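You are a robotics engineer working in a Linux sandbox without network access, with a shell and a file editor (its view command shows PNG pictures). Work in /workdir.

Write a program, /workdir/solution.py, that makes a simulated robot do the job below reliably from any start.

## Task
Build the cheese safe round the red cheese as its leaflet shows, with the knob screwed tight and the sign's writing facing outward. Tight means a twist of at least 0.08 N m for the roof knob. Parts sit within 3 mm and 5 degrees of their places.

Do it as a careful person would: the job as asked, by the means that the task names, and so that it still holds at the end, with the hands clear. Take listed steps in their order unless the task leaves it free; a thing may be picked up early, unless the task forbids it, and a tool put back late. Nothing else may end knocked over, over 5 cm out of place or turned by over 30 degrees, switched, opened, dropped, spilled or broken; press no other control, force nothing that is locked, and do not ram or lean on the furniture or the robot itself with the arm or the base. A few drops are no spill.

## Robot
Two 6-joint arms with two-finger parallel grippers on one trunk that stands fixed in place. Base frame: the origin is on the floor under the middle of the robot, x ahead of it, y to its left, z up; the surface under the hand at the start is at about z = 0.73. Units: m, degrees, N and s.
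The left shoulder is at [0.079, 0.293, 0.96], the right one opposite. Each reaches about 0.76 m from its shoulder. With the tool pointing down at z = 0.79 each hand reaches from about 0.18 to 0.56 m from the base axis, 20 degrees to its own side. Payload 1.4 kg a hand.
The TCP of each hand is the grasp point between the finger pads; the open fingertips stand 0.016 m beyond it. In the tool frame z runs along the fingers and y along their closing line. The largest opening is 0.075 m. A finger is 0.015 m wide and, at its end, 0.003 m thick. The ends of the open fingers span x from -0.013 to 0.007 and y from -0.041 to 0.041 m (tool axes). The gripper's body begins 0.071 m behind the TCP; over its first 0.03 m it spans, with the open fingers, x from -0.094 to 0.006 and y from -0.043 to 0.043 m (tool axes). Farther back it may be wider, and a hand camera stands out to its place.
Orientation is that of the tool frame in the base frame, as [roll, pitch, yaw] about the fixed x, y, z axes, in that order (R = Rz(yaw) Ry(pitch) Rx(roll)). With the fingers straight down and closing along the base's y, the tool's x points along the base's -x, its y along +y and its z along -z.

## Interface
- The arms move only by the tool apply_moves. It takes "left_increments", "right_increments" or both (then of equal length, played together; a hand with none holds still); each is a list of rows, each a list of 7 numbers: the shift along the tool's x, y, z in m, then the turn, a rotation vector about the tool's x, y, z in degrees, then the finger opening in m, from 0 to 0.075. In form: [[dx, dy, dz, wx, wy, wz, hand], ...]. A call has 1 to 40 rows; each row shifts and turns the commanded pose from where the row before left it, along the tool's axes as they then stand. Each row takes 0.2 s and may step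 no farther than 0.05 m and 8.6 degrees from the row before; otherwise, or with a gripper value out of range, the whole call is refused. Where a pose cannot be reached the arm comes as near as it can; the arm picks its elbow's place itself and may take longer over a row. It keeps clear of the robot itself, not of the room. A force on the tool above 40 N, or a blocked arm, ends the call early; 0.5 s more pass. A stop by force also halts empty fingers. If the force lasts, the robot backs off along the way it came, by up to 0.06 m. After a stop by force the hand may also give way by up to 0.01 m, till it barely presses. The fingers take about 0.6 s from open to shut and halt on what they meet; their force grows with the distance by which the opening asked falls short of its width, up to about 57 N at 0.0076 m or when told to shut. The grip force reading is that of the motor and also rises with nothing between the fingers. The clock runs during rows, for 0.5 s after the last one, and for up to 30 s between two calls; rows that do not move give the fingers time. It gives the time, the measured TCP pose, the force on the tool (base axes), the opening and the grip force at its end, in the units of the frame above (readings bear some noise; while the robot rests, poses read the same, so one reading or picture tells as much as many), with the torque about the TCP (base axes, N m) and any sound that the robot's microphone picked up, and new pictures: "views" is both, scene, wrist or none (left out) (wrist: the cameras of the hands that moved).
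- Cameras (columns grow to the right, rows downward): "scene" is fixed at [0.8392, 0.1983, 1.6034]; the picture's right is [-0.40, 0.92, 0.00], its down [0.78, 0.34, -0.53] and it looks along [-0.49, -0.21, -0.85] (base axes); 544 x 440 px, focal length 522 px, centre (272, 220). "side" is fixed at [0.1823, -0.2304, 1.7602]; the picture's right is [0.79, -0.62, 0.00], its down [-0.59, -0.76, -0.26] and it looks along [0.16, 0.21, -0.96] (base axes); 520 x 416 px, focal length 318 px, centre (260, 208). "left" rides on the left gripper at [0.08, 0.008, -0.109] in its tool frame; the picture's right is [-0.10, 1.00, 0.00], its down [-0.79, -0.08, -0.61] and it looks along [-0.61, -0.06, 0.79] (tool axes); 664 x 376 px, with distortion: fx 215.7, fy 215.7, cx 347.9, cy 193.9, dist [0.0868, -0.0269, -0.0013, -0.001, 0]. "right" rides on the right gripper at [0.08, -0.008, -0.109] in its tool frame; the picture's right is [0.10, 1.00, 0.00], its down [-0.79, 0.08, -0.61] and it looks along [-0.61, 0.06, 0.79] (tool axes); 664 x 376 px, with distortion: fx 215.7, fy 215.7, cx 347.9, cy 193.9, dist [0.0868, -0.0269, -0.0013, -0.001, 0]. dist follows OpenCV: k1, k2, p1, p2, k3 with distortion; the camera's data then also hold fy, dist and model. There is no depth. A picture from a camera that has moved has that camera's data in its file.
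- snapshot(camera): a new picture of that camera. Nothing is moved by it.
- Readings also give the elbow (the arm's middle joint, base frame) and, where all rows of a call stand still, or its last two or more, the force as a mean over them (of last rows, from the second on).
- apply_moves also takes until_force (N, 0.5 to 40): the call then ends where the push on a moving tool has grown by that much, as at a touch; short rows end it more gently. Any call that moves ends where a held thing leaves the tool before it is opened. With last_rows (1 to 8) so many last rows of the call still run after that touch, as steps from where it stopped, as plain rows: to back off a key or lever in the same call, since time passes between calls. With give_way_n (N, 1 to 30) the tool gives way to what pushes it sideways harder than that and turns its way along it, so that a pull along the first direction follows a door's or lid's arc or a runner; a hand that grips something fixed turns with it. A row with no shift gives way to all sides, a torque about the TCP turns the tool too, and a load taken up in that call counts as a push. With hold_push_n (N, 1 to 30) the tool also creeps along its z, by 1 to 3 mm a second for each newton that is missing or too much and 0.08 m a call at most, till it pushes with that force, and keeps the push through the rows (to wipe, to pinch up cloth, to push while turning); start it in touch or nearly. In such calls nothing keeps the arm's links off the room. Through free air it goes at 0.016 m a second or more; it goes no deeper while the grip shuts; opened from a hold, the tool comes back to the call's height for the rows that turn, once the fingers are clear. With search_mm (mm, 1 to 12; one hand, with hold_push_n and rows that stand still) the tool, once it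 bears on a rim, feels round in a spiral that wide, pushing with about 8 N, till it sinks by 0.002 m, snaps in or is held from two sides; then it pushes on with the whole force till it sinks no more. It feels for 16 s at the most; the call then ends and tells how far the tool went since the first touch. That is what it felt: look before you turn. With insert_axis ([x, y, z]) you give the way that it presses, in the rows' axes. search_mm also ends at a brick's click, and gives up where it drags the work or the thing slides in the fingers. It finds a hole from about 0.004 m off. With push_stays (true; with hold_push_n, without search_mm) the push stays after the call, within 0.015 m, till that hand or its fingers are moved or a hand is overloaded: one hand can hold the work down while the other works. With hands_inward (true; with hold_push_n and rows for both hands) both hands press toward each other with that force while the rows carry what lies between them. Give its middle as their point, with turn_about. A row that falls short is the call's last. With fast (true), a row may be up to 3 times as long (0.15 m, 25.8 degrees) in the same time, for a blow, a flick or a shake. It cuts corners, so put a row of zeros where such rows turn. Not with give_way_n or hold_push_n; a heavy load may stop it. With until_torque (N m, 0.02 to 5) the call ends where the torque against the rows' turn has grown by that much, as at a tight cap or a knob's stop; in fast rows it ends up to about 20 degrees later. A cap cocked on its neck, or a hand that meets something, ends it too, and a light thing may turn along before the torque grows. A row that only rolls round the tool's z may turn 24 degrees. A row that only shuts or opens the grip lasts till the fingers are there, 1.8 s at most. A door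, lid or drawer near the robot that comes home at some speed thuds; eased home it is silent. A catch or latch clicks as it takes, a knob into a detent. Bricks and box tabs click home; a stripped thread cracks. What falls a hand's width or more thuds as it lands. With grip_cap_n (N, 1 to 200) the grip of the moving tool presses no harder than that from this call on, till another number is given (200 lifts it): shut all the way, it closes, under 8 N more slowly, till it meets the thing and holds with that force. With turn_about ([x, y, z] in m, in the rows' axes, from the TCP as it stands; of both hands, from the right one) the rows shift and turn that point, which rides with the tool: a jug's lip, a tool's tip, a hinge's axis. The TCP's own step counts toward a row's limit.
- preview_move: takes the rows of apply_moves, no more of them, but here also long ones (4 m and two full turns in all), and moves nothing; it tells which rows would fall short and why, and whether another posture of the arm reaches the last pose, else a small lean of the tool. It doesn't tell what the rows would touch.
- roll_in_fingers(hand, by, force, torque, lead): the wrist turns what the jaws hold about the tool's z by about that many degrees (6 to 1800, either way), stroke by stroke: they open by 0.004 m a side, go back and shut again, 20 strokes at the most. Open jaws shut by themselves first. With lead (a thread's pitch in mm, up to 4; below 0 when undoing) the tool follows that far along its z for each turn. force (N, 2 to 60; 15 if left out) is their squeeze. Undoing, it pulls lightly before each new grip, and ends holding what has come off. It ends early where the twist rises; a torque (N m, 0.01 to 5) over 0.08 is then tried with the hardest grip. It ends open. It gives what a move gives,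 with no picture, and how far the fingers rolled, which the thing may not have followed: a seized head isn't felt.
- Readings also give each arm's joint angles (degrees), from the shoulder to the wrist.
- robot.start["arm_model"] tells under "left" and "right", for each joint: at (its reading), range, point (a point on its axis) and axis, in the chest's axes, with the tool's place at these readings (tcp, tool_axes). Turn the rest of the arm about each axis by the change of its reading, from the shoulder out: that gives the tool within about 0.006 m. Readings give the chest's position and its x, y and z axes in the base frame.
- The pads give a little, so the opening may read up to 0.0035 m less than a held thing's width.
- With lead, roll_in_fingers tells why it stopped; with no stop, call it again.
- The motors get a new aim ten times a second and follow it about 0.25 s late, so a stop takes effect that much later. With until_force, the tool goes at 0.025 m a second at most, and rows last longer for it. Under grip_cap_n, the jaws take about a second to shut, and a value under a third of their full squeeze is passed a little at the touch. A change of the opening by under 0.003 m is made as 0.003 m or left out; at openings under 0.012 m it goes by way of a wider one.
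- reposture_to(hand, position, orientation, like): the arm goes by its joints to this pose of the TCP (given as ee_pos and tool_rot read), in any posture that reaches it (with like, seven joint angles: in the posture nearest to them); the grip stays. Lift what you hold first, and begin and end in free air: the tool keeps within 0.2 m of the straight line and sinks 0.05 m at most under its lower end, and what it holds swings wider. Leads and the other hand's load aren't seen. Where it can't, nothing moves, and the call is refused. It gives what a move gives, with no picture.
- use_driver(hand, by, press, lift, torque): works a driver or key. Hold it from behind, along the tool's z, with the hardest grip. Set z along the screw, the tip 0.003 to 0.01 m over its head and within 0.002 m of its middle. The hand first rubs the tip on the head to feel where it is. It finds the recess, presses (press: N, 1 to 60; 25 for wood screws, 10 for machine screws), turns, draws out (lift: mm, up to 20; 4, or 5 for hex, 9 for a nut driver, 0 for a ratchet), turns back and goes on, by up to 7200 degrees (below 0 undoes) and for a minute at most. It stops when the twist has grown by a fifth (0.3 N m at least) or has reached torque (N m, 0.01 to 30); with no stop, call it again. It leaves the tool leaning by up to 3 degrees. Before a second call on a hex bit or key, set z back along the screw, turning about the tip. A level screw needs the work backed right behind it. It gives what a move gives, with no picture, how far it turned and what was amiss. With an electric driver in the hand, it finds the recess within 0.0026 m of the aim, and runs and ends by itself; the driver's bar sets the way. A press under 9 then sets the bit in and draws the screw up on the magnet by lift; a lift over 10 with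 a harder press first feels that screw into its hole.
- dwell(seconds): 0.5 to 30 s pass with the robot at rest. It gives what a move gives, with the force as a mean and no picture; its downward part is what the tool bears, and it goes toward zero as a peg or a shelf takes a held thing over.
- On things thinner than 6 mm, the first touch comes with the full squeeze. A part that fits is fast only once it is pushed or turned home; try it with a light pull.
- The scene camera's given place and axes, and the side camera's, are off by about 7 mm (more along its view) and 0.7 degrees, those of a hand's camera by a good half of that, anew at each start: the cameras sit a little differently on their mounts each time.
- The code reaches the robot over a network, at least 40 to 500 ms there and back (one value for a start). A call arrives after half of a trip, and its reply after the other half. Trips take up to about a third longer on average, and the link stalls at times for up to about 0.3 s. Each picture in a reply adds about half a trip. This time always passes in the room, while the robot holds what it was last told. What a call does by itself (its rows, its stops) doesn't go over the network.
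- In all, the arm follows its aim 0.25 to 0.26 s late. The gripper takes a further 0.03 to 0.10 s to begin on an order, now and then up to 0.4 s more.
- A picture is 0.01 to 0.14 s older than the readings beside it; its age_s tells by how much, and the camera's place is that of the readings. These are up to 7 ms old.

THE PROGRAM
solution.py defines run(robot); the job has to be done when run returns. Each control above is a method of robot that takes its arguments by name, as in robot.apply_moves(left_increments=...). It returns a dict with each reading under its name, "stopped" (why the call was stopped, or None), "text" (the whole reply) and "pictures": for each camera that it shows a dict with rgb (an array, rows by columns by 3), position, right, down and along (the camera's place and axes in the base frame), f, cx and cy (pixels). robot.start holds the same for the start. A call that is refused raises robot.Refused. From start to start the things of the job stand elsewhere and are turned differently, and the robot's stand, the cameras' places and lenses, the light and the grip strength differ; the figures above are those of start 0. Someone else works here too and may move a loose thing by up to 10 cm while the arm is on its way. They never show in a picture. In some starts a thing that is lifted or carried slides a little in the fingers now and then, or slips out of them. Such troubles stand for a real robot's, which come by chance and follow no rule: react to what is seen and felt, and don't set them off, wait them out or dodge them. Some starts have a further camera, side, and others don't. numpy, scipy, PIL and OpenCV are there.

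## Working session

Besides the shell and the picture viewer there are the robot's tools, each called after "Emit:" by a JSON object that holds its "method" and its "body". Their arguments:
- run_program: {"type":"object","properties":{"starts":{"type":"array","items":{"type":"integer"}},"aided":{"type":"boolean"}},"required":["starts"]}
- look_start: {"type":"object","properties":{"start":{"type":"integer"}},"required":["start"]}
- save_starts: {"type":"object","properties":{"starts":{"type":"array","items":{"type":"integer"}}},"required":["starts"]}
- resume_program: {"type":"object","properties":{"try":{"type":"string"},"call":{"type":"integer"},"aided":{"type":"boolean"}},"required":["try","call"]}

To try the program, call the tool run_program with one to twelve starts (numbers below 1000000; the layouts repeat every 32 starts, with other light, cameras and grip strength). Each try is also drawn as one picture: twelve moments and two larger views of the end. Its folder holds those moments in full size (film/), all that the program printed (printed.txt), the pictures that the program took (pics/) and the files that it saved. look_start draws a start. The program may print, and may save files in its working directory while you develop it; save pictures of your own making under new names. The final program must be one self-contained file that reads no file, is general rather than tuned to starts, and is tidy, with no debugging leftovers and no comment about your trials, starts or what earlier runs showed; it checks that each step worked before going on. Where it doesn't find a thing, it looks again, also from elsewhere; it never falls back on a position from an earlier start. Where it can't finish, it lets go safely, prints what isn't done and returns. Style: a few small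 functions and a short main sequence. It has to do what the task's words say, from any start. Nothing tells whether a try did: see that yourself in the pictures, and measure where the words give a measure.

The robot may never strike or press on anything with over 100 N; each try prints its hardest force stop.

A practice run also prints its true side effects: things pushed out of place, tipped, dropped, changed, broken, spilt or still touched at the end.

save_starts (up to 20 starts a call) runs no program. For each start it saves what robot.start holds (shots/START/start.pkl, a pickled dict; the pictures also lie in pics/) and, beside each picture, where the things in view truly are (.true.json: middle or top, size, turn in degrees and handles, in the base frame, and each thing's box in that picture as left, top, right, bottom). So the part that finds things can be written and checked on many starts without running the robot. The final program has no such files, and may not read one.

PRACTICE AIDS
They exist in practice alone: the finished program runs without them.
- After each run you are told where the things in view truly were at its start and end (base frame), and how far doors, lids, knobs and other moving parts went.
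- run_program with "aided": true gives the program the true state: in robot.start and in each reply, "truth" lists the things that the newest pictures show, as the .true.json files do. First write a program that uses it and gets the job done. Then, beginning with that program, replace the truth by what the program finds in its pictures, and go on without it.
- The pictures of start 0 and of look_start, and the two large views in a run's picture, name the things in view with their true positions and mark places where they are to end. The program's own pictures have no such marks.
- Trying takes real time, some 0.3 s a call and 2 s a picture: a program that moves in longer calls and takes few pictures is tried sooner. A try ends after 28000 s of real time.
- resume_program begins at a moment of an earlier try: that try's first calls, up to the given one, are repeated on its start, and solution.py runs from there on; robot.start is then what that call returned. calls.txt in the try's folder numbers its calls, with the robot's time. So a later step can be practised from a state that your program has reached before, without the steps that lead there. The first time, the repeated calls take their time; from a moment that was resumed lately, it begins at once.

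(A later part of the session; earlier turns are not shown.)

```bash
cd /workdir/runs/004_start0; ls . pics | head -90 | tr '\n' ' '; cat printed.txt | cut -c1-250 | head -50; head -5 calls.txt | cut -c1-300
```

```text
.: calls.txt film film.png log.pkl pics printed.txt solution.py  pics: 000_left.json 000_left.png 000_right.json 000_right.png 000_scene.json 000_scene.png 000_side.json 000_side.png 001_right.json 001_right.png 002_left.json 002_left.png 003_left.json 003_left.png 005_left.json 005_left.png 006_left.json 006_left.png 007_left.json 007_left.png 008_left.json 008_left.png 009_left.json 009_left.png 011_left.json 011_left.png 012_left.json 012_left.png 013_left.json 013_left.png 014_left.json 014_left.png 016_left.json 016_left.png 017_left.json 017_left.png 018_left.json 018_left.png 020_left.json 020_left.png 021_left.json 021_left.png 023_left.json 023_left.png 024_left.json 024_left.png 025_left.json 025_left.png 027_right.json 027_right.png 028_right.json 028_right.png 029_right.json 029_right.png 031_right.json 031_right.png 032_right.json 032_right.png 033_right.json 033_right.png 035_right.json 035_right.png right [ 0.3  -0.35  0.98] err [0.2 1.5 0.2] [-0.4 -0.   0.2] [-0.9, 1.3, -0.6] [-9.4, 3.4, 0.0, 101.0, 75.5, 90.4, -9.6] None 2.2
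left [0.45 0.05 0.98] err [-41.8  54.8  -5.1] [-0.5 -0.2 -0. ] [-7.7, 4.2, -3.2] [26.3, 40.1, 0.0, 51.5, 88.0, 89.7, 26.3] None 3.6
time_s: 3.6
left_ee_pos: [0.4082, 0.1048, 0.9749]
left_tool_rot: [-179.5, 0.2, -180.0]
left_contact_force: [-7.7, 4.2, -3.2]
left_moment: [-0.02, -0.05, -0.05]
left_grip_width: 0.075
left_grip_force: 0.1
left_joint angles: [26.3, 40.1, 0.0, 51.5, 88.0, 89.7, 26.3]
left_elbow: [0.23, 0.2159, 1.1619]
left hand out of reach, approached as far as the arm can: row 4 (row 4: joint 4 at its end (1 is at the shoulder); short by 0.011 m and 0.0 degrees)
right_ee_pos: [0.3, -0.3493, 0.9808]
right_tool_rot: [-179.6, 0.0, -179.9]
right_contact_force: [-0.9, 0.7, -0.7]
right_moment: [-0.07, -0.01, -0.01]
right_grip_width: 0.075
right_grip_force: 0.0
right_joint angles: [-9.6, 3.4, 0.0, 100.9, 75.6, 90.4, -9.7]
right_elbow: [0.095, -0.3059, 1.2242]
left joints allow a turn about the tool's z of: [10.0, -90.0]
chest position: [0.0001, -0.0, 0.9601]
chest axes: [[1.0, 0.0, 0.0], [0.0, 1.0, 0.0], [0.0, 0.0, 1.0]]
left [ 0.475 -0.02   0.9  ] err [-42.2  52.   -9.2] [-0.3  0.3  0. ] [-8.6, 5.3, -1.8] [32.6, 58.9, 0.0, 37.0, 84.2, 89.6, 32.6] None 5.0
left [ 0.475 -0.02   0.82 ] err [-37.4  49.2  -5.6] [-0.7 -0.4  0.1] [-5.8, 4.3, 1.0] [32.6, 59.9, 0.0, 52.3, 67.0, 89.6, 32.6] None 6.2
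left [ 0.4  -0.02  0.8 ] err [-40.5  49.6 -13.5] [-0.2 -0.   0. ] [5.1, -3.0, 0.2] [38.1, 46.6, 0.0, 84.2, 49.1, 89.8, 38.1] None 7.5
left [ 0.4  -0.02  0.8 ] err [-41.9  50.5 -13.5] [-0.2 -0.1 -0. ] [0.7, -0.2, 0.2] [38.2, 46.2, 0.0, 84.9, 48.7, 89.9, 38.2] None 8.7
left [ 0.4  -0.02  0.8 ] err [-42.2  50.7 -13. ] [-0.1 -0.   0. ] [0.3, 0.5, 0.1] [38.2, 46.2, 0.0, 84.8, 49.0, 89.9, 38.2] None 9.7
left [0.45 0.   0.92] err [-42.   50.   -6.8] [-0.4 -0.6  0.1] [-10.1, 5.6, -1.9] [32.5, 46.0, 0.0, 55.4, 77.9, 90.0, 32.7] None 11.3
left [0.54 0.14 0.9 ] err [-40.2  53.5  -7.8] [ 0.  -0.6  0.2] [-11.1, 2.5, -1.7] [12.5, 57.5, 0.0, 39.2, 82.7, 90.1, 12.7] None 13.2
left [0.54  0.255 0.9  ] err [-39.6  51.2 -10.9] [0.1 0.3 0.1] [-3.0, 0.1, -1.6] [-0.7, 54.0, 0.0, 46.6, 79.7, 90.1, -0.6] None 14.6
left [0.5  0.2  0.92] err [-40.2  53.1  -9.4] [-0.3 -0.1 -0.2] [3.2, 0.9, 1.2] [7.4, 13.1, 0.0, 108.3, 28.7, 93.4, 6.4] None 16.2
left [0.4  0.23 0.9 ] err [-41.1  50.8  -8.5] [-0.2 -0.6  0.1] [-7.2, -1.0, 0.2] [3.1, 17.9, 0.0, 104.1, 57.4, 89.8, 3.2] None 18.0
left [0.4  0.23 0.9 ] err [-39.1  50.4 -11.8] [-0.3 -0.1 -0.3] [-3.1, 0.3, -0.9] [-2.1, 16.4, 0.0, 107.0, 56.5, 89.7, 42.6] None 20.0
left [0.4  0.23 0.9 ] err [-40.3  50.6  -9.1] [-0.2 -0.2 -0.4] [3.7, -0.6, -0.2] [-4.9, 9.7, 0.0, 114.8, 55.3, 89.7, 84.7] None 22.0
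left [0.4  0.23 0.9 ] err [-39.8  52.5 -10.6] [-0.2 -0.1  0.7] [-1.1, 0.5, 0.3] [8.1, 16.9, 0.0, 106.0, 57.0, 89.8, -36.2] None 26.6
left [0.4  0.23 0.9 ] err [-38.8  51.3 -10.4] [-0.2 -0.2  0.6] [2.1, 0.3, 0.9] [11.6, 11.1, 0.0, 113.3, 55.4, 89.8, -77.8] None 28.7
left [0.31  0.095 0.9  ] err [-40.4  53.2 -10.7] [-0.2 -0.1 -0. ] [4.8, -0.1, 1.0] [30.9, 8.6, 0.0, 116.4, 54.8, 89.9, 30.9] None 31.9
left [0.3   0.095 0.83 ] err [-40.5  50.8  -9.7] [-0.3  0.  -0.2] [3.7, -0.9, -1.9] [39.8, 1.2, 0.0, 142.3, 20.7, 102.4, 38.0] None 33.1
left [0.3   0.095 0.95 ] err [-41.8  53.8 -13. ] [-0.2 -0.7 -0.1] [-3.5, 1.1, -2.2] [32.2, 3.2, 0.0, 111.0, 65.0, 90.2, 32.0] None 34.5
left [0.3  0.4  0.98] err [-42.1  52.6 -11.6] [ 0.1 -0.1 -0.1] [-3.0, -3.6, -3.7] [-32.3, 3.0, 0.0, 104.1, 72.8, 90.0, -32.3] None 37.3
right [ 0.48 -0.24  0.9 ] err [ 3.3 -1.8  1.3] [ 0.1 -0.3  0.1] [-8.7, -1.1, -2.7] [7.1, 48.3, 0.0, 54.0, 77.3, 90.0, 7.0] None 39.8
right [ 0.5  -0.24  0.81] err [ 1.2 -0.5  2.5] [0.  0.  0.1] [0.3, 1.0, -0.1] [7.0, 57.1, 0.0, 58.3, 64.6, 90.0, 6.9] None 41.2
right [ 0.4  -0.26  0.83] err [ 0.3 -0.1 -2.2] [ 0.1  0.8 -0.1] [3.6, 0.9, -0.7] [8.4, 6.4, 0.0, 143.0, -8.2, 95.3, 6.7] None 43.0
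right [ 0.34  -0.175  0.8  ] err [-0.3 -1.1  0.6] [-0.1 -0.3  0.1] [-4.9, -4.0, 0.9] [21.0, 28.1, 0.0, 112.7, 39.0, 90.2, 20.9] None 44.9
right [ 0.285 -0.022  0.81 ] err [-1.9 -0.3  2.2] [0.2 0.  0.2] [-2.1, -2.7, -1.1] [46.1, 33.8, 0.0, 100.1, 45.9, 89.8, 45.9] None 46.8
right [ 0.4   -0.022  0.95 ] err [-7.6  0.9 -5.4] [ 0.4 -0.4  0.2] [-5.9, -3.3, -2.4] [36.5, 49.1, 0.0, 42.7, 87.7, 89.9, 36.3] None 48.8
right [0.5  0.03 0.95] err [-7.4  0.9 -7. ] [ 0.4 -0.1 -0.2] [6.3, 6.6, 0.9] [44.7, 35.1, 0.0, 77.0, 27.6, 122.6, 32.9] None 51.0
1 2.2 s apply_moves
2 3.6 s apply_moves
3 5.0 s apply_moves
4 6.2 s apply_moves
5 7.5 s apply_moves
```

View /workdir/runs/004_start0/film.png

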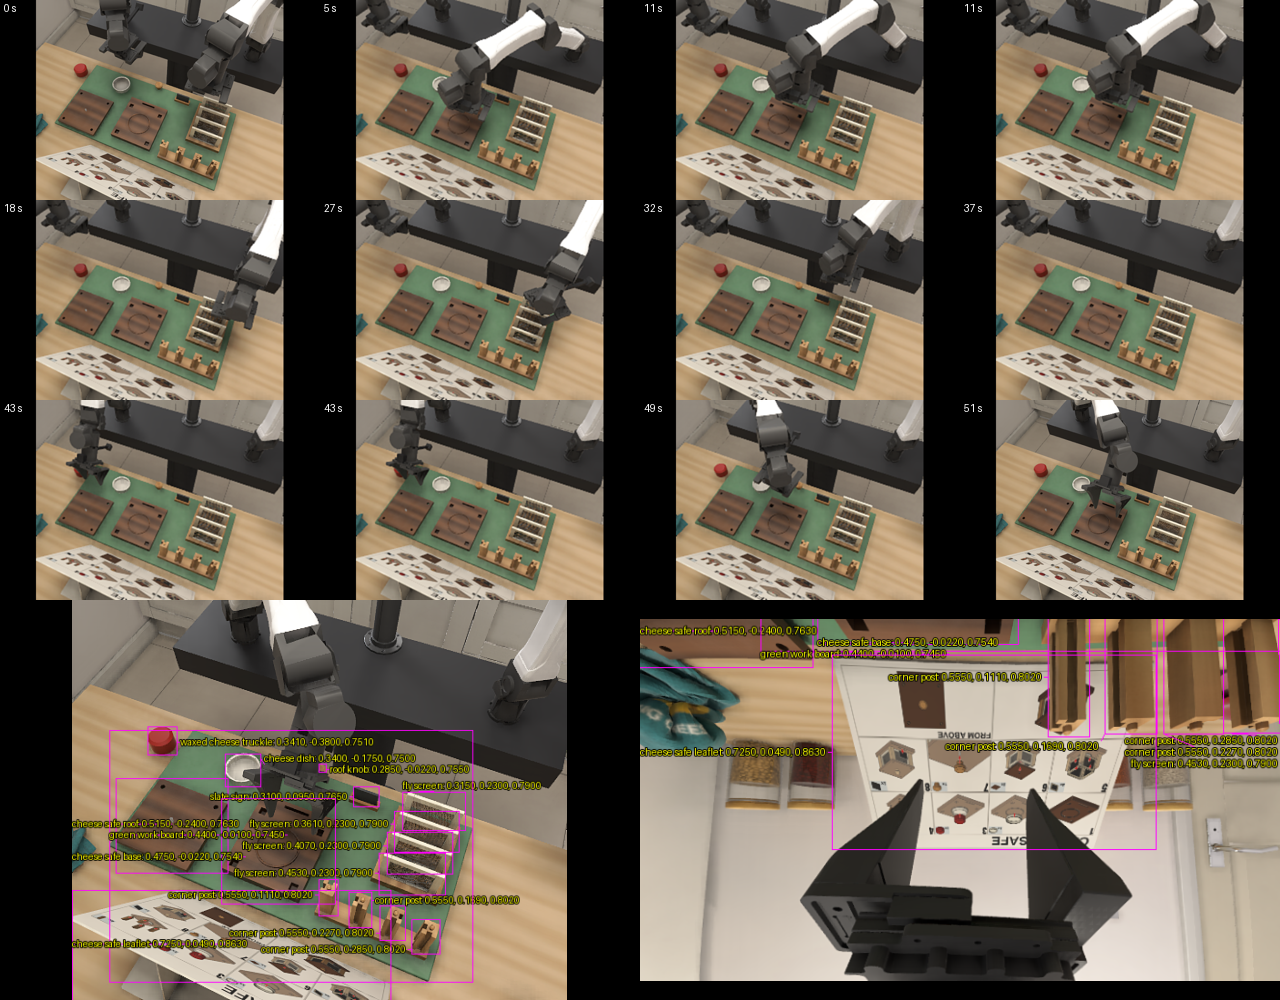

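```bash
cd /workdir; cat > mont.py <<'E'
import sys
from PIL import Image, ImageDraw
def mont(files,out,cols=2,scale=1.0,crop=None):
    ims=[Image.open(f).convert('RGB') for f in files]
    if crop: ims=[i.crop(crop) for i in ims]
    ims=[i.resize((int(i.width*scale),int(i.height*scale)),Image.BICUBIC) for i in ims]
    w=max(i.width for i in ims);h=max(i.height for i in ims)
    W=Image.new('RGB',(w*cols,h*((len(ims)+cols-1)//cols)))
    for k,(i,f) in enumerate(zip(ims,files)):
        ImageDraw.Draw(i).text((3,3),f.split('/')[-1],fill=(255,255,0))
        W.paste(i,((k%cols)*w,(k//cols)*h))
    W.save(out)
if __name__=='__main__':
    import argparse
    p=argparse.ArgumentParser();p.add_argument('f',nargs='+');p.add_argument('-o',default='/workdir/v/a.png');p.add_argument('-c',type=int,default=2);p.add_argument('-s',type=float,default=1);p.add_argument('-r')
    a=p.parse_args(); mont(a.f,a.o,a.c,a.s,tuple(map(int,a.r.split(','))) if a.r else None)
E
cd runs/004_start0/pics; python3 /workdir/mont.py 005_left.png 007_left.png 011_left.png 013_left.png 028_right.png 029_right.png 032_right.png 023_left.png -s 1.35
```

```text
(no output)
```

View /workdir/v/a.png

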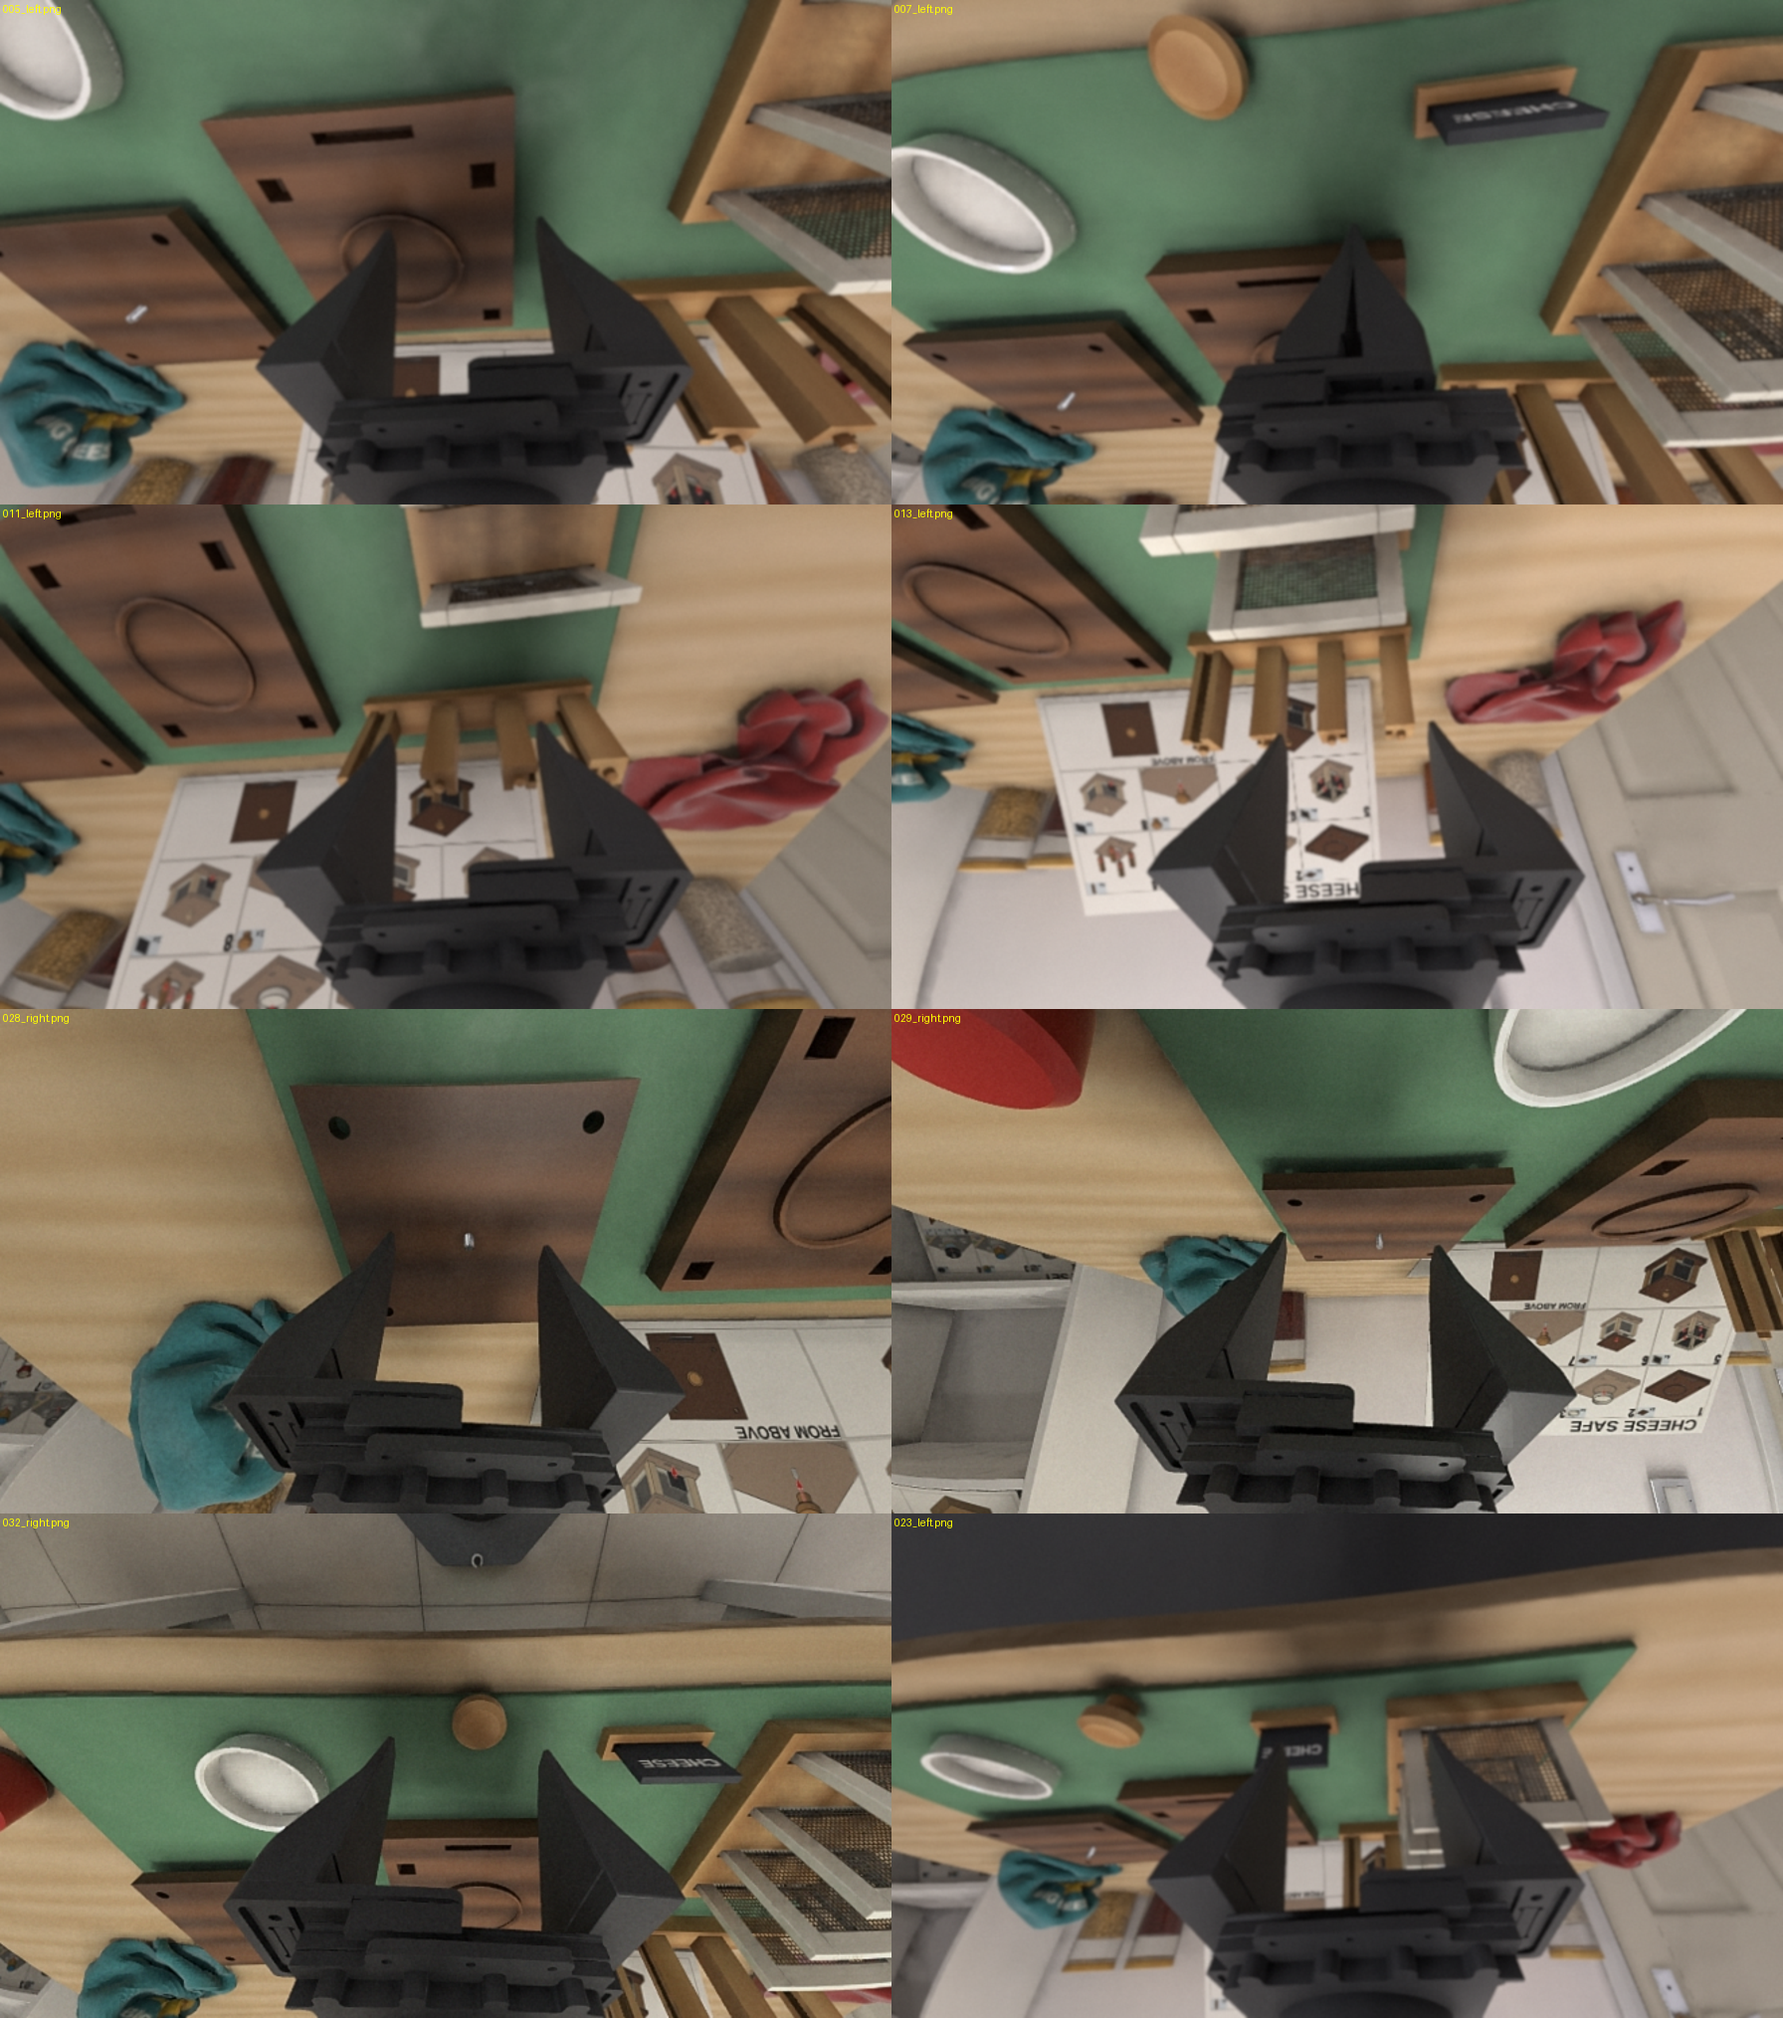

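```bash
cd /workdir; python3 - <<'E'
import pickle,numpy as np
from scipy.spatial.transform import Rotation as Rot
np.set_printoptions(precision=4,suppress=True,linewidth=200)
for i in range(0,32,2):
    s=pickle.load(open(f'shots/{i}/start.pkl','rb'))
    o=''
    for h in('left','right'):
        p=s['pictures'][h]; R=Rot.from_euler('xyz',s[h+'_tool_rot'],degrees=True).as_matrix()
        o+=f" {R.T@(p['position']-s[h+'_ee_pos'])} {R.T@p['along']} {p['f']} {p['cx']} {p['cy']} {p['dist'][:2]}"
    print(i,o,p['rgb'].shape,list(s['pictures']))
L=pickle.load(open('runs/004_start0/log.pkl','rb'))
r=L[3][2]; print({k:(v if k not in('pictures','text','truth') else '') for k,v in r.items()}); print(r['truth'][0] if isinstance(r['truth'],list) else r['truth'])
E
cd shots; python3 ../mont.py {1,2,3,5,7,10,12,20,31}/pics/000_right.png -c 3 -s 0.9
```

```text
0  [ 0.0801  0.0081 -0.1092] [-0.6086 -0.0594  0.7913] 215.7 347.9 193.9 [ 0.0868 -0.0269] [ 0.0803 -0.0082 -0.1093] [-0.6081  0.0606  0.7915] 215.7 347.9 193.9 [ 0.0868 -0.0269] (376, 664, 3) ['scene', 'right', 'left', 'side']
2  [ 0.0801  0.0079 -0.1091] [-0.6095 -0.0594  0.7907] 215.7 347.9 193.9 [ 0.0868 -0.0269] [ 0.08   -0.0077 -0.1093] [-0.6094  0.0605  0.7906] 215.7 347.9 193.9 [ 0.0868 -0.0269] (376, 664, 3) ['scene', 'right', 'left', 'side']
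4  [ 0.0802  0.0074 -0.109 ] [-0.6081 -0.0579  0.7917] 215.7 347.9 193.9 [ 0.0868 -0.0269] [ 0.0805 -0.0075 -0.1092] [-0.6083  0.0612  0.7913] 215.7 347.9 193.9 [ 0.0868 -0.0269] (376, 664, 3) ['scene', 'right', 'left', 'side']
6  [ 0.0801  0.0081 -0.1094] [-0.6095 -0.0597  0.7906] 215.7 347.9 193.9 [ 0.0868 -0.0269] [ 0.0798 -0.0082 -0.1091] [-0.6093  0.0609  0.7907] 215.7 347.9 193.9 [ 0.0868 -0.0269] (376, 664, 3) ['scene', 'right', 'left', 'side']
8  [ 0.0802  0.0079 -0.1089] [-0.6097 -0.0607  0.7903] 215.7 347.9 193.9 [ 0.0868 -0.0269] [ 0.0795 -0.0078 -0.1093] [-0.6085  0.0586  0.7914] 215.7 347.9 193.9 [ 0.0868 -0.0269] (376, 664, 3) ['scene', 'right', 'left', 'side']
10  [ 0.08    0.0079 -0.1091] [-0.609  -0.06    0.7909] 215.7 347.9 193.9 [ 0.0868 -0.0269] [ 0.0801 -0.0083 -0.1094] [-0.6092  0.0581  0.7908] 215.7 347.9 193.9 [ 0.0868 -0.0269] (376, 664, 3) ['scene', 'right', 'left', 'side']
12  [ 0.0797  0.0083 -0.1092] [-0.6081 -0.0594  0.7917] 215.7 347.9 193.9 [ 0.0868 -0.0269] [ 0.0801 -0.0083 -0.1095] [-0.6087  0.0596  0.7912] 215.7 347.9 193.9 [ 0.0868 -0.0269] (376, 664, 3) ['scene', 'right', 'left', 'side']
14  [ 0.0804  0.0081 -0.1093] [-0.6089 -0.0603  0.791 ] 215.7 347.9 193.9 [ 0.0868 -0.0269] [ 0.0801 -0.0076 -0.109 ] [-0.6092  0.0602  0.7907] 215.7 347.9 193.9 [ 0.0868 -0.0269] (376, 664, 3) ['scene', 'right', 'left', 'side']
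16  [ 0.0802  0.0076 -0.1092] [-0.6082 -0.0592  0.7917] 215.7 347.9 193.9 [ 0.0868 -0.0269] [ 0.0803 -0.0078 -0.109 ] [-0.6084  0.0609  0.7913] 215.7 347.9 193.9 [ 0.0868 -0.0269] (376, 664, 3) ['scene', 'right', 'left', 'side']
18  [ 0.08    0.0078 -0.1092] [-0.6089 -0.0599  0.791 ] 215.7 347.9 193.9 [ 0.0868 -0.0269] [ 0.0804 -0.0073 -0.109 ] [-0.6098  0.0595  0.7903] 215.7 347.9 193.9 [ 0.0868 -0.0269] (376, 664, 3) ['scene', 'right', 'left', 'side']
20  [ 0.0802  0.0077 -0.1091] [-0.6093 -0.06    0.7906] 215.7 347.9 193.9 [ 0.0868 -0.0269] [ 0.0795 -0.008  -0.1092] [-0.6098  0.0593  0.7903] 215.7 347.9 193.9 [ 0.0868 -0.0269] (376, 664, 3) ['scene', 'right', 'left', 'side']
22  [ 0.0802  0.0081 -0.1089] [-0.6088 -0.0593  0.7911] 215.7 347.9 193.9 [ 0.0868 -0.0269] [ 0.0798 -0.008  -0.109 ] [-0.6077  0.0601  0.7918] 215.7 347.9 193.9 [ 0.0868 -0.0269] (376, 664, 3) ['scene', 'right', 'left', 'side']
24  [ 0.0801  0.0084 -0.109 ] [-0.6081 -0.0594  0.7917] 215.7 347.9 193.9 [ 0.0868 -0.0269] [ 0.0798 -0.008  -0.1092] [-0.6086  0.0591  0.7913] 215.7 347.9 193.9 [ 0.0868 -0.0269] (376, 664, 3) ['scene', 'right', 'left', 'side']
26  [ 0.0802  0.0074 -0.1091] [-0.611  -0.0591  0.7894] 215.7 347.9 193.9 [ 0.0868 -0.0269] [ 0.0802 -0.0075 -0.1093] [-0.6102  0.0589  0.7899] 215.7 347.9 193.9 [ 0.0868 -0.0269] (376, 664, 3) ['scene', 'right', 'left', 'side']
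28  [ 0.0801  0.0081 -0.1094] [-0.6091 -0.0604  0.7909] 215.7 347.9 193.9 [ 0.0868 -0.0269] [ 0.0801 -0.0085 -0.1093] [-0.6085  0.0593  0.7913] 215.7 347.9 193.9 [ 0.0868 -0.0269] (376, 664, 3) ['scene', 'right', 'left', 'side']
30  [ 0.0799  0.0076 -0.1091] [-0.608  -0.0584  0.7918] 215.7 347.9 193.9 [ 0.0868 -0.0269] [ 0.0803 -0.0081 -0.1092] [-0.6086  0.0609  0.7912] 215.7 347.9 193.9 [ 0.0868 -0.0269] (376, 664, 3) ['scene', 'right', 'left', 'side']
{'stopped': None, 'text': '', 'time_s': 6.2, 'left_ee_pos': [0.4376, 0.0292, 0.8144], 'left_tool_rot': [-179.3, 0.4, -179.9], 'left_contact_force': [-5.8, 4.3, 1.0], 'left_moment': [0.04, 0.05, 0.0], 'left_grip_width': 0.075, 'left_grip_force': 0.0, 'left_joint angles': [32.6, 59.9, 0.0, 52.3, 67.0, 89.6, 32.6], 'left_elbow': [0.2689, 0.1659, 1.0921], 'right_ee_pos': [0.3001, -0.3493, 0.9809], 'right_tool_rot': [-179.6, 0.0, -179.9], 'right_contact_force': [-0.9, 0.5, -0.6], 'right_moment': [-0.05, -0.01, -0.02], 'right_grip_width': 0.075, 'right_grip_force': 0.0, 'right_joint angles': [-9.6, 3.4, 0.0, 100.9, 75.6, 90.4, -9.7], 'right_elbow': [0.095, -0.3059, 1.2242], "left joints allow a turn about the tool's z of": [150.0, -80.0], 'chest position': [0.0001, -0.0, 0.9601], 'chest axes': [[1.0, 0.0, 0.0], [0.0, 1.0, 0.0], [0.0, 0.0, 1.0]], 'truth': '', 'pictures': ''}
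{'name': 'corner post', 'centre': [0.555, 0.285, 0.802], 'size': [0.024, 0.024, 0.118], 'yaw': -90.0, 'tilt': 0, 'foot_top_z': [0.743, 0.861]}
```

View /workdir/v/a.png

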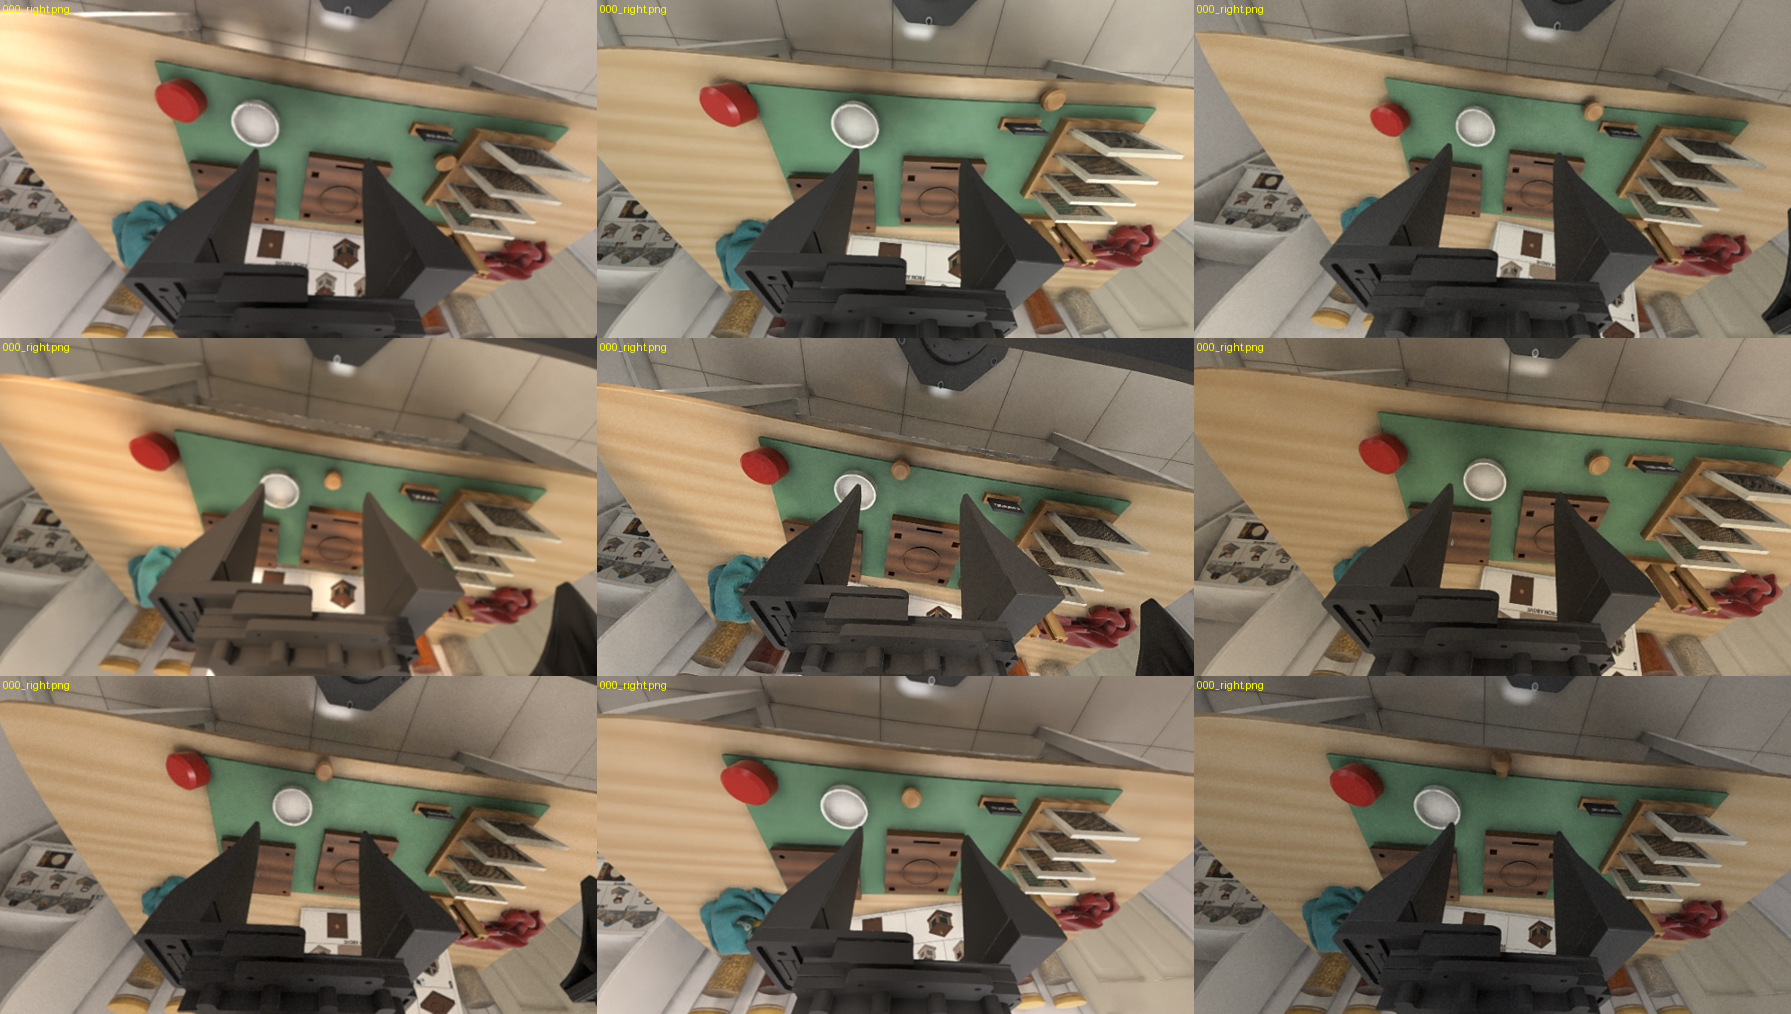

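```bash
cd /workdir; cat > kin.py <<'E'
import numpy as np,pickle
from scipy.spatial.transform import Rotation as Rot
np.set_printoptions(precision=4,suppress=True,linewidth=200)
def rot(v): return Rot.from_rotvec(v).as_matrix()
def pose(R=np.eye(3),p=(0,0,0)):
    T=np.eye(4);T[:3,:3]=R;T[:3,3]=p;return T
class Chain:
    def __init__(s,start,h):
        m=start['arm_model'][h]; k=[0,1,3,4,5,6]
        s.at=np.radians(m['at'])[k]; s.rng=np.radians(m['range'])[k]
        s.pt=np.array(m['point'])[k]+[0,0,.96]; s.ax=np.array(m['axis'])[k]; s.ax/=np.linalg.norm(s.ax,axis=1)[:,None]
        s.T0=pose(Rot.from_matrix(np.array(m['tool_axes']).T).as_matrix(),np.array(m['tcp'])+[0,0,.96])
    def fk(s,q,full=False):
        T=np.eye(4);A=[];P=[]
        Rs=rot(s.ax*(q-s.at)[:,None])
        for R,a,p in zip(Rs,s.ax,s.pt):
            A.append(T[:3,:3]@a);P.append(T[:3,:3]@p+T[:3,3])
            T=T@pose(R,p-R@p)
        T=T@s.T0;A=np.array(A);P=np.array(P)
        J=np.hstack([np.cross(A,T[:3,3]-P),A]).T
        return (T,J,A,P) if full else (T,J)
    def ik(s,G,q=None,clip=False):
        q=s.at.copy() if q is None else q.copy()
        for i in range(60):
            T,J=s.fk(q)
            e=np.r_[G[:3,3]-T[:3,3],Rot.from_matrix(G[:3,:3]@T[:3,:3].T).as_rotvec()]
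            if abs(e).max()<1e-6:return q
            d=np.linalg.solve(J.T@J+1e-6*np.eye(6),J.T@e); q+=d*min(1,.3/abs(d).max())
        return None
def down(yaw=0,lean=0):
    return Rot.from_euler('z',yaw,degrees=True).as_matrix()@Rot.from_euler('y',-lean,degrees=True).as_matrix()@np.diag([-1.,1,-1])
def read(r,h): return pose(Rot.from_euler('xyz',r[h+'_tool_rot'],degrees=True).as_matrix(),r[h+'_ee_pos'])
def joints(r,h): return np.radians(r[h+'_joint angles'])[[0,1,3,4,5,6]]
E
python3 - <<'E'
from kin import *
s=pickle.load(open('shots/0/start.pkl','rb'))
C={h:Chain(s,h) for h in('left','right')}
for h,B,r in pickle.load(open('runs/004_start0/log.pkl','rb'))[::3]:
    T=read(r,h);q=joints(r,h);F=C[h].fk(q)[0]
    print(h,(F[:3,3]-T[:3,3])*1000,np.degrees(C[h].ik(T,q)-q))
for h in C:
  print(h,C[h].fk(np.radians([0,0,90,90,90,0]),True))
c=C['left']
print('min lean needed; rows z, cols radial TCP distance from shoulder axis')
for z in [.76,.80,.83,.85,.87,.89,.91,.93,.95,.97,1.0]:
    o=[]
    for rr in np.arange(.3,.72,.04):
        b=99
        for lean in range(0,70,2):
            q=c.ik(pose(down(0,lean),[.06+rr,.3,z]))
            if q is not None and (q>c.rng[:,0]+.03).all() and (q<c.rng[:,1]-.03).all(): b=lean;break
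        o.append(b)
    print(z,o)
print(np.arange(.3,.72,.04))
E
cd runs/004_start0/pics; python3 /workdir/mont.py 028_right.png 032_right.png -r 330,0,664,250 -s 2.7
```

```text
right [0.0853 0.0315 0.2393] [-0.0138  0.0225  0.0375 -0.0173 -0.0074 -0.01  ]
left [ 0.1429 -0.2242  0.4227] [-0.0092  0.0489  0.0117  0.0241  0.0327  0.0892]
left [-0.2326  0.2125  0.0583] [ 0.0135  0.0117 -0.0197 -0.0544  0.0271  0.0122]
left [-0.1807 -0.0259 -0.0032] [ 0.0004  0.0697 -0.1298  0.0585  0.0089 -0.001 ]
left [0.1466 0.0126 0.0999] [ 0.0099 -0.0503  0.0839 -0.0636  0.0172  0.0091]
left [-0.3129  0.2092  0.0722] [ 0.055   0.0468 -0.0312 -0.054   0.0527  0.0543]
left [ 0.2814 -0.607   0.0168] [-0.0812 -0.0358  0.0548  0.0809  0.0072  0.015 ]
right [-0.0555 -0.0647 -0.2583] [ 0.0058  0.0153 -0.0872  0.0813 -0.0017  0.0098]
right [0.068  0.5747 0.2842] [-0.0266 -0.0041  0.0817 -0.0116  0.0594 -0.0225]
left (array([[-1.    , -0.    , -0.    ,  0.281 ],
       [-0.    ,  1.    , -0.0001,  0.3   ],
       [ 0.    , -0.0001, -1.    ,  1.0437],
       [ 0.    ,  0.    ,  0.    ,  1.    ]]), array([[ 0.    ,  0.0837, -0.1803, -0.2403, -0.    , -0.    ],
       [-0.221 ,  0.    , -0.    , -0.    ,  0.1663, -0.044 ],
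       [ 0.    , -0.201 , -0.2011,  0.044 ,  0.    ,  0.    ],
       [ 0.    , -0.0001, -0.0001, -0.0001,  1.    ,  0.    ],
       [ 0.    ,  1.    ,  1.    ,  1.    ,  0.0001,  0.0001],
       [-1.    ,  0.    , -0.    , -0.    , -0.0001,  1.    ]]), array([[ 0.    ,  0.    , -1.    ],
       [-0.0001,  1.    ,  0.    ],
       [-0.0001,  1.    , -0.    ],
       [-0.0001,  1.    , -0.    ],
       [ 1.    ,  0.0001, -0.0001],
       [ 0.    ,  0.0001,  1.    ]]), array([[0.06  , 0.3   , 0.9191],
       [0.08  , 0.3   , 0.96  ],
       [0.0799, 0.3   , 1.224 ],
       [0.325 , 0.3   , 1.284 ],
       [0.3645, 0.3   , 1.21  ],
       [0.325 , 0.3   , 1.1747]]))
right (array([[-1.    , -0.0001,  0.0002,  0.281 ],
       [-0.0001,  1.    , -0.    , -0.3001],
       [-0.0002, -0.    , -1.    ,  1.0437],
       [ 0.    ,  0.    ,  0.    ,  1.    ]]), array([[ 0.0001,  0.0837, -0.1803, -0.2403,  0.    , -0.0001],
       [ 0.221 ,  0.    , -0.    , -0.    , -0.1663,  0.044 ],
       [-0.    , -0.2011, -0.2011,  0.0439,  0.0001, -0.    ],
       [ 0.    , -0.0001, -0.0001, -0.0001, -1.    ,  0.0002],
       [ 0.    ,  1.    ,  1.    ,  1.    , -0.0001, -0.    ],
       [ 1.    ,  0.    , -0.    , -0.    , -0.0002, -1.    ]]), array([[ 0.    ,  0.    ,  1.    ],
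       [-0.0001,  1.    ,  0.    ],
       [-0.0001,  1.    , -0.    ],
       [-0.0001,  1.    , -0.    ],
       [-1.    , -0.0001, -0.0002],
       [ 0.0002, -0.    , -1.    ]]), array([[ 0.06  , -0.3   ,  0.9191],
       [ 0.08  , -0.3   ,  0.96  ],
       [ 0.08  , -0.3   ,  1.224 ],
       [ 0.3249, -0.2999,  1.2841],
       [ 0.3645, -0.3   ,  1.21  ],
       [ 0.325 , -0.3   ,  1.1748]]))
min lean needed; rows z, cols radial TCP distance from shoulder axis
0.76 [0, 0, 0, 0, 0, 4, 12, 22, 32, 42, 54]
0.8 [0, 0, 0, 0, 0, 4, 14, 24, 32, 42, 54]
0.83 [0, 0, 0, 0, 0, 6, 16, 24, 34, 44, 54]
0.85 [0, 0, 0, 0, 0, 6, 16, 26, 34, 44, 54]
0.87 [0, 0, 0, 0, 0, 8, 18, 26, 36, 46, 56]
0.89 [0, 0, 0, 0, 2, 10, 20, 28, 38, 46, 56]
0.91 [0, 0, 0, 0, 4, 12, 20, 30, 38, 48, 58]
0.93 [0, 0, 0, 0, 6, 14, 22, 32, 40, 50, 60]
0.95 [0, 0, 0, 2, 8, 16, 24, 34, 42, 50, 60]
0.97 [0, 0, 0, 6, 12, 18, 26, 36, 44, 52, 62]
1.0 [0, 0, 4, 10, 16, 22, 30, 38, 46, 56, 66]
[0.3  0.34 0.38 0.42 0.46 0.5  0.54 0.58 0.62 0.66 0.7 ]
```

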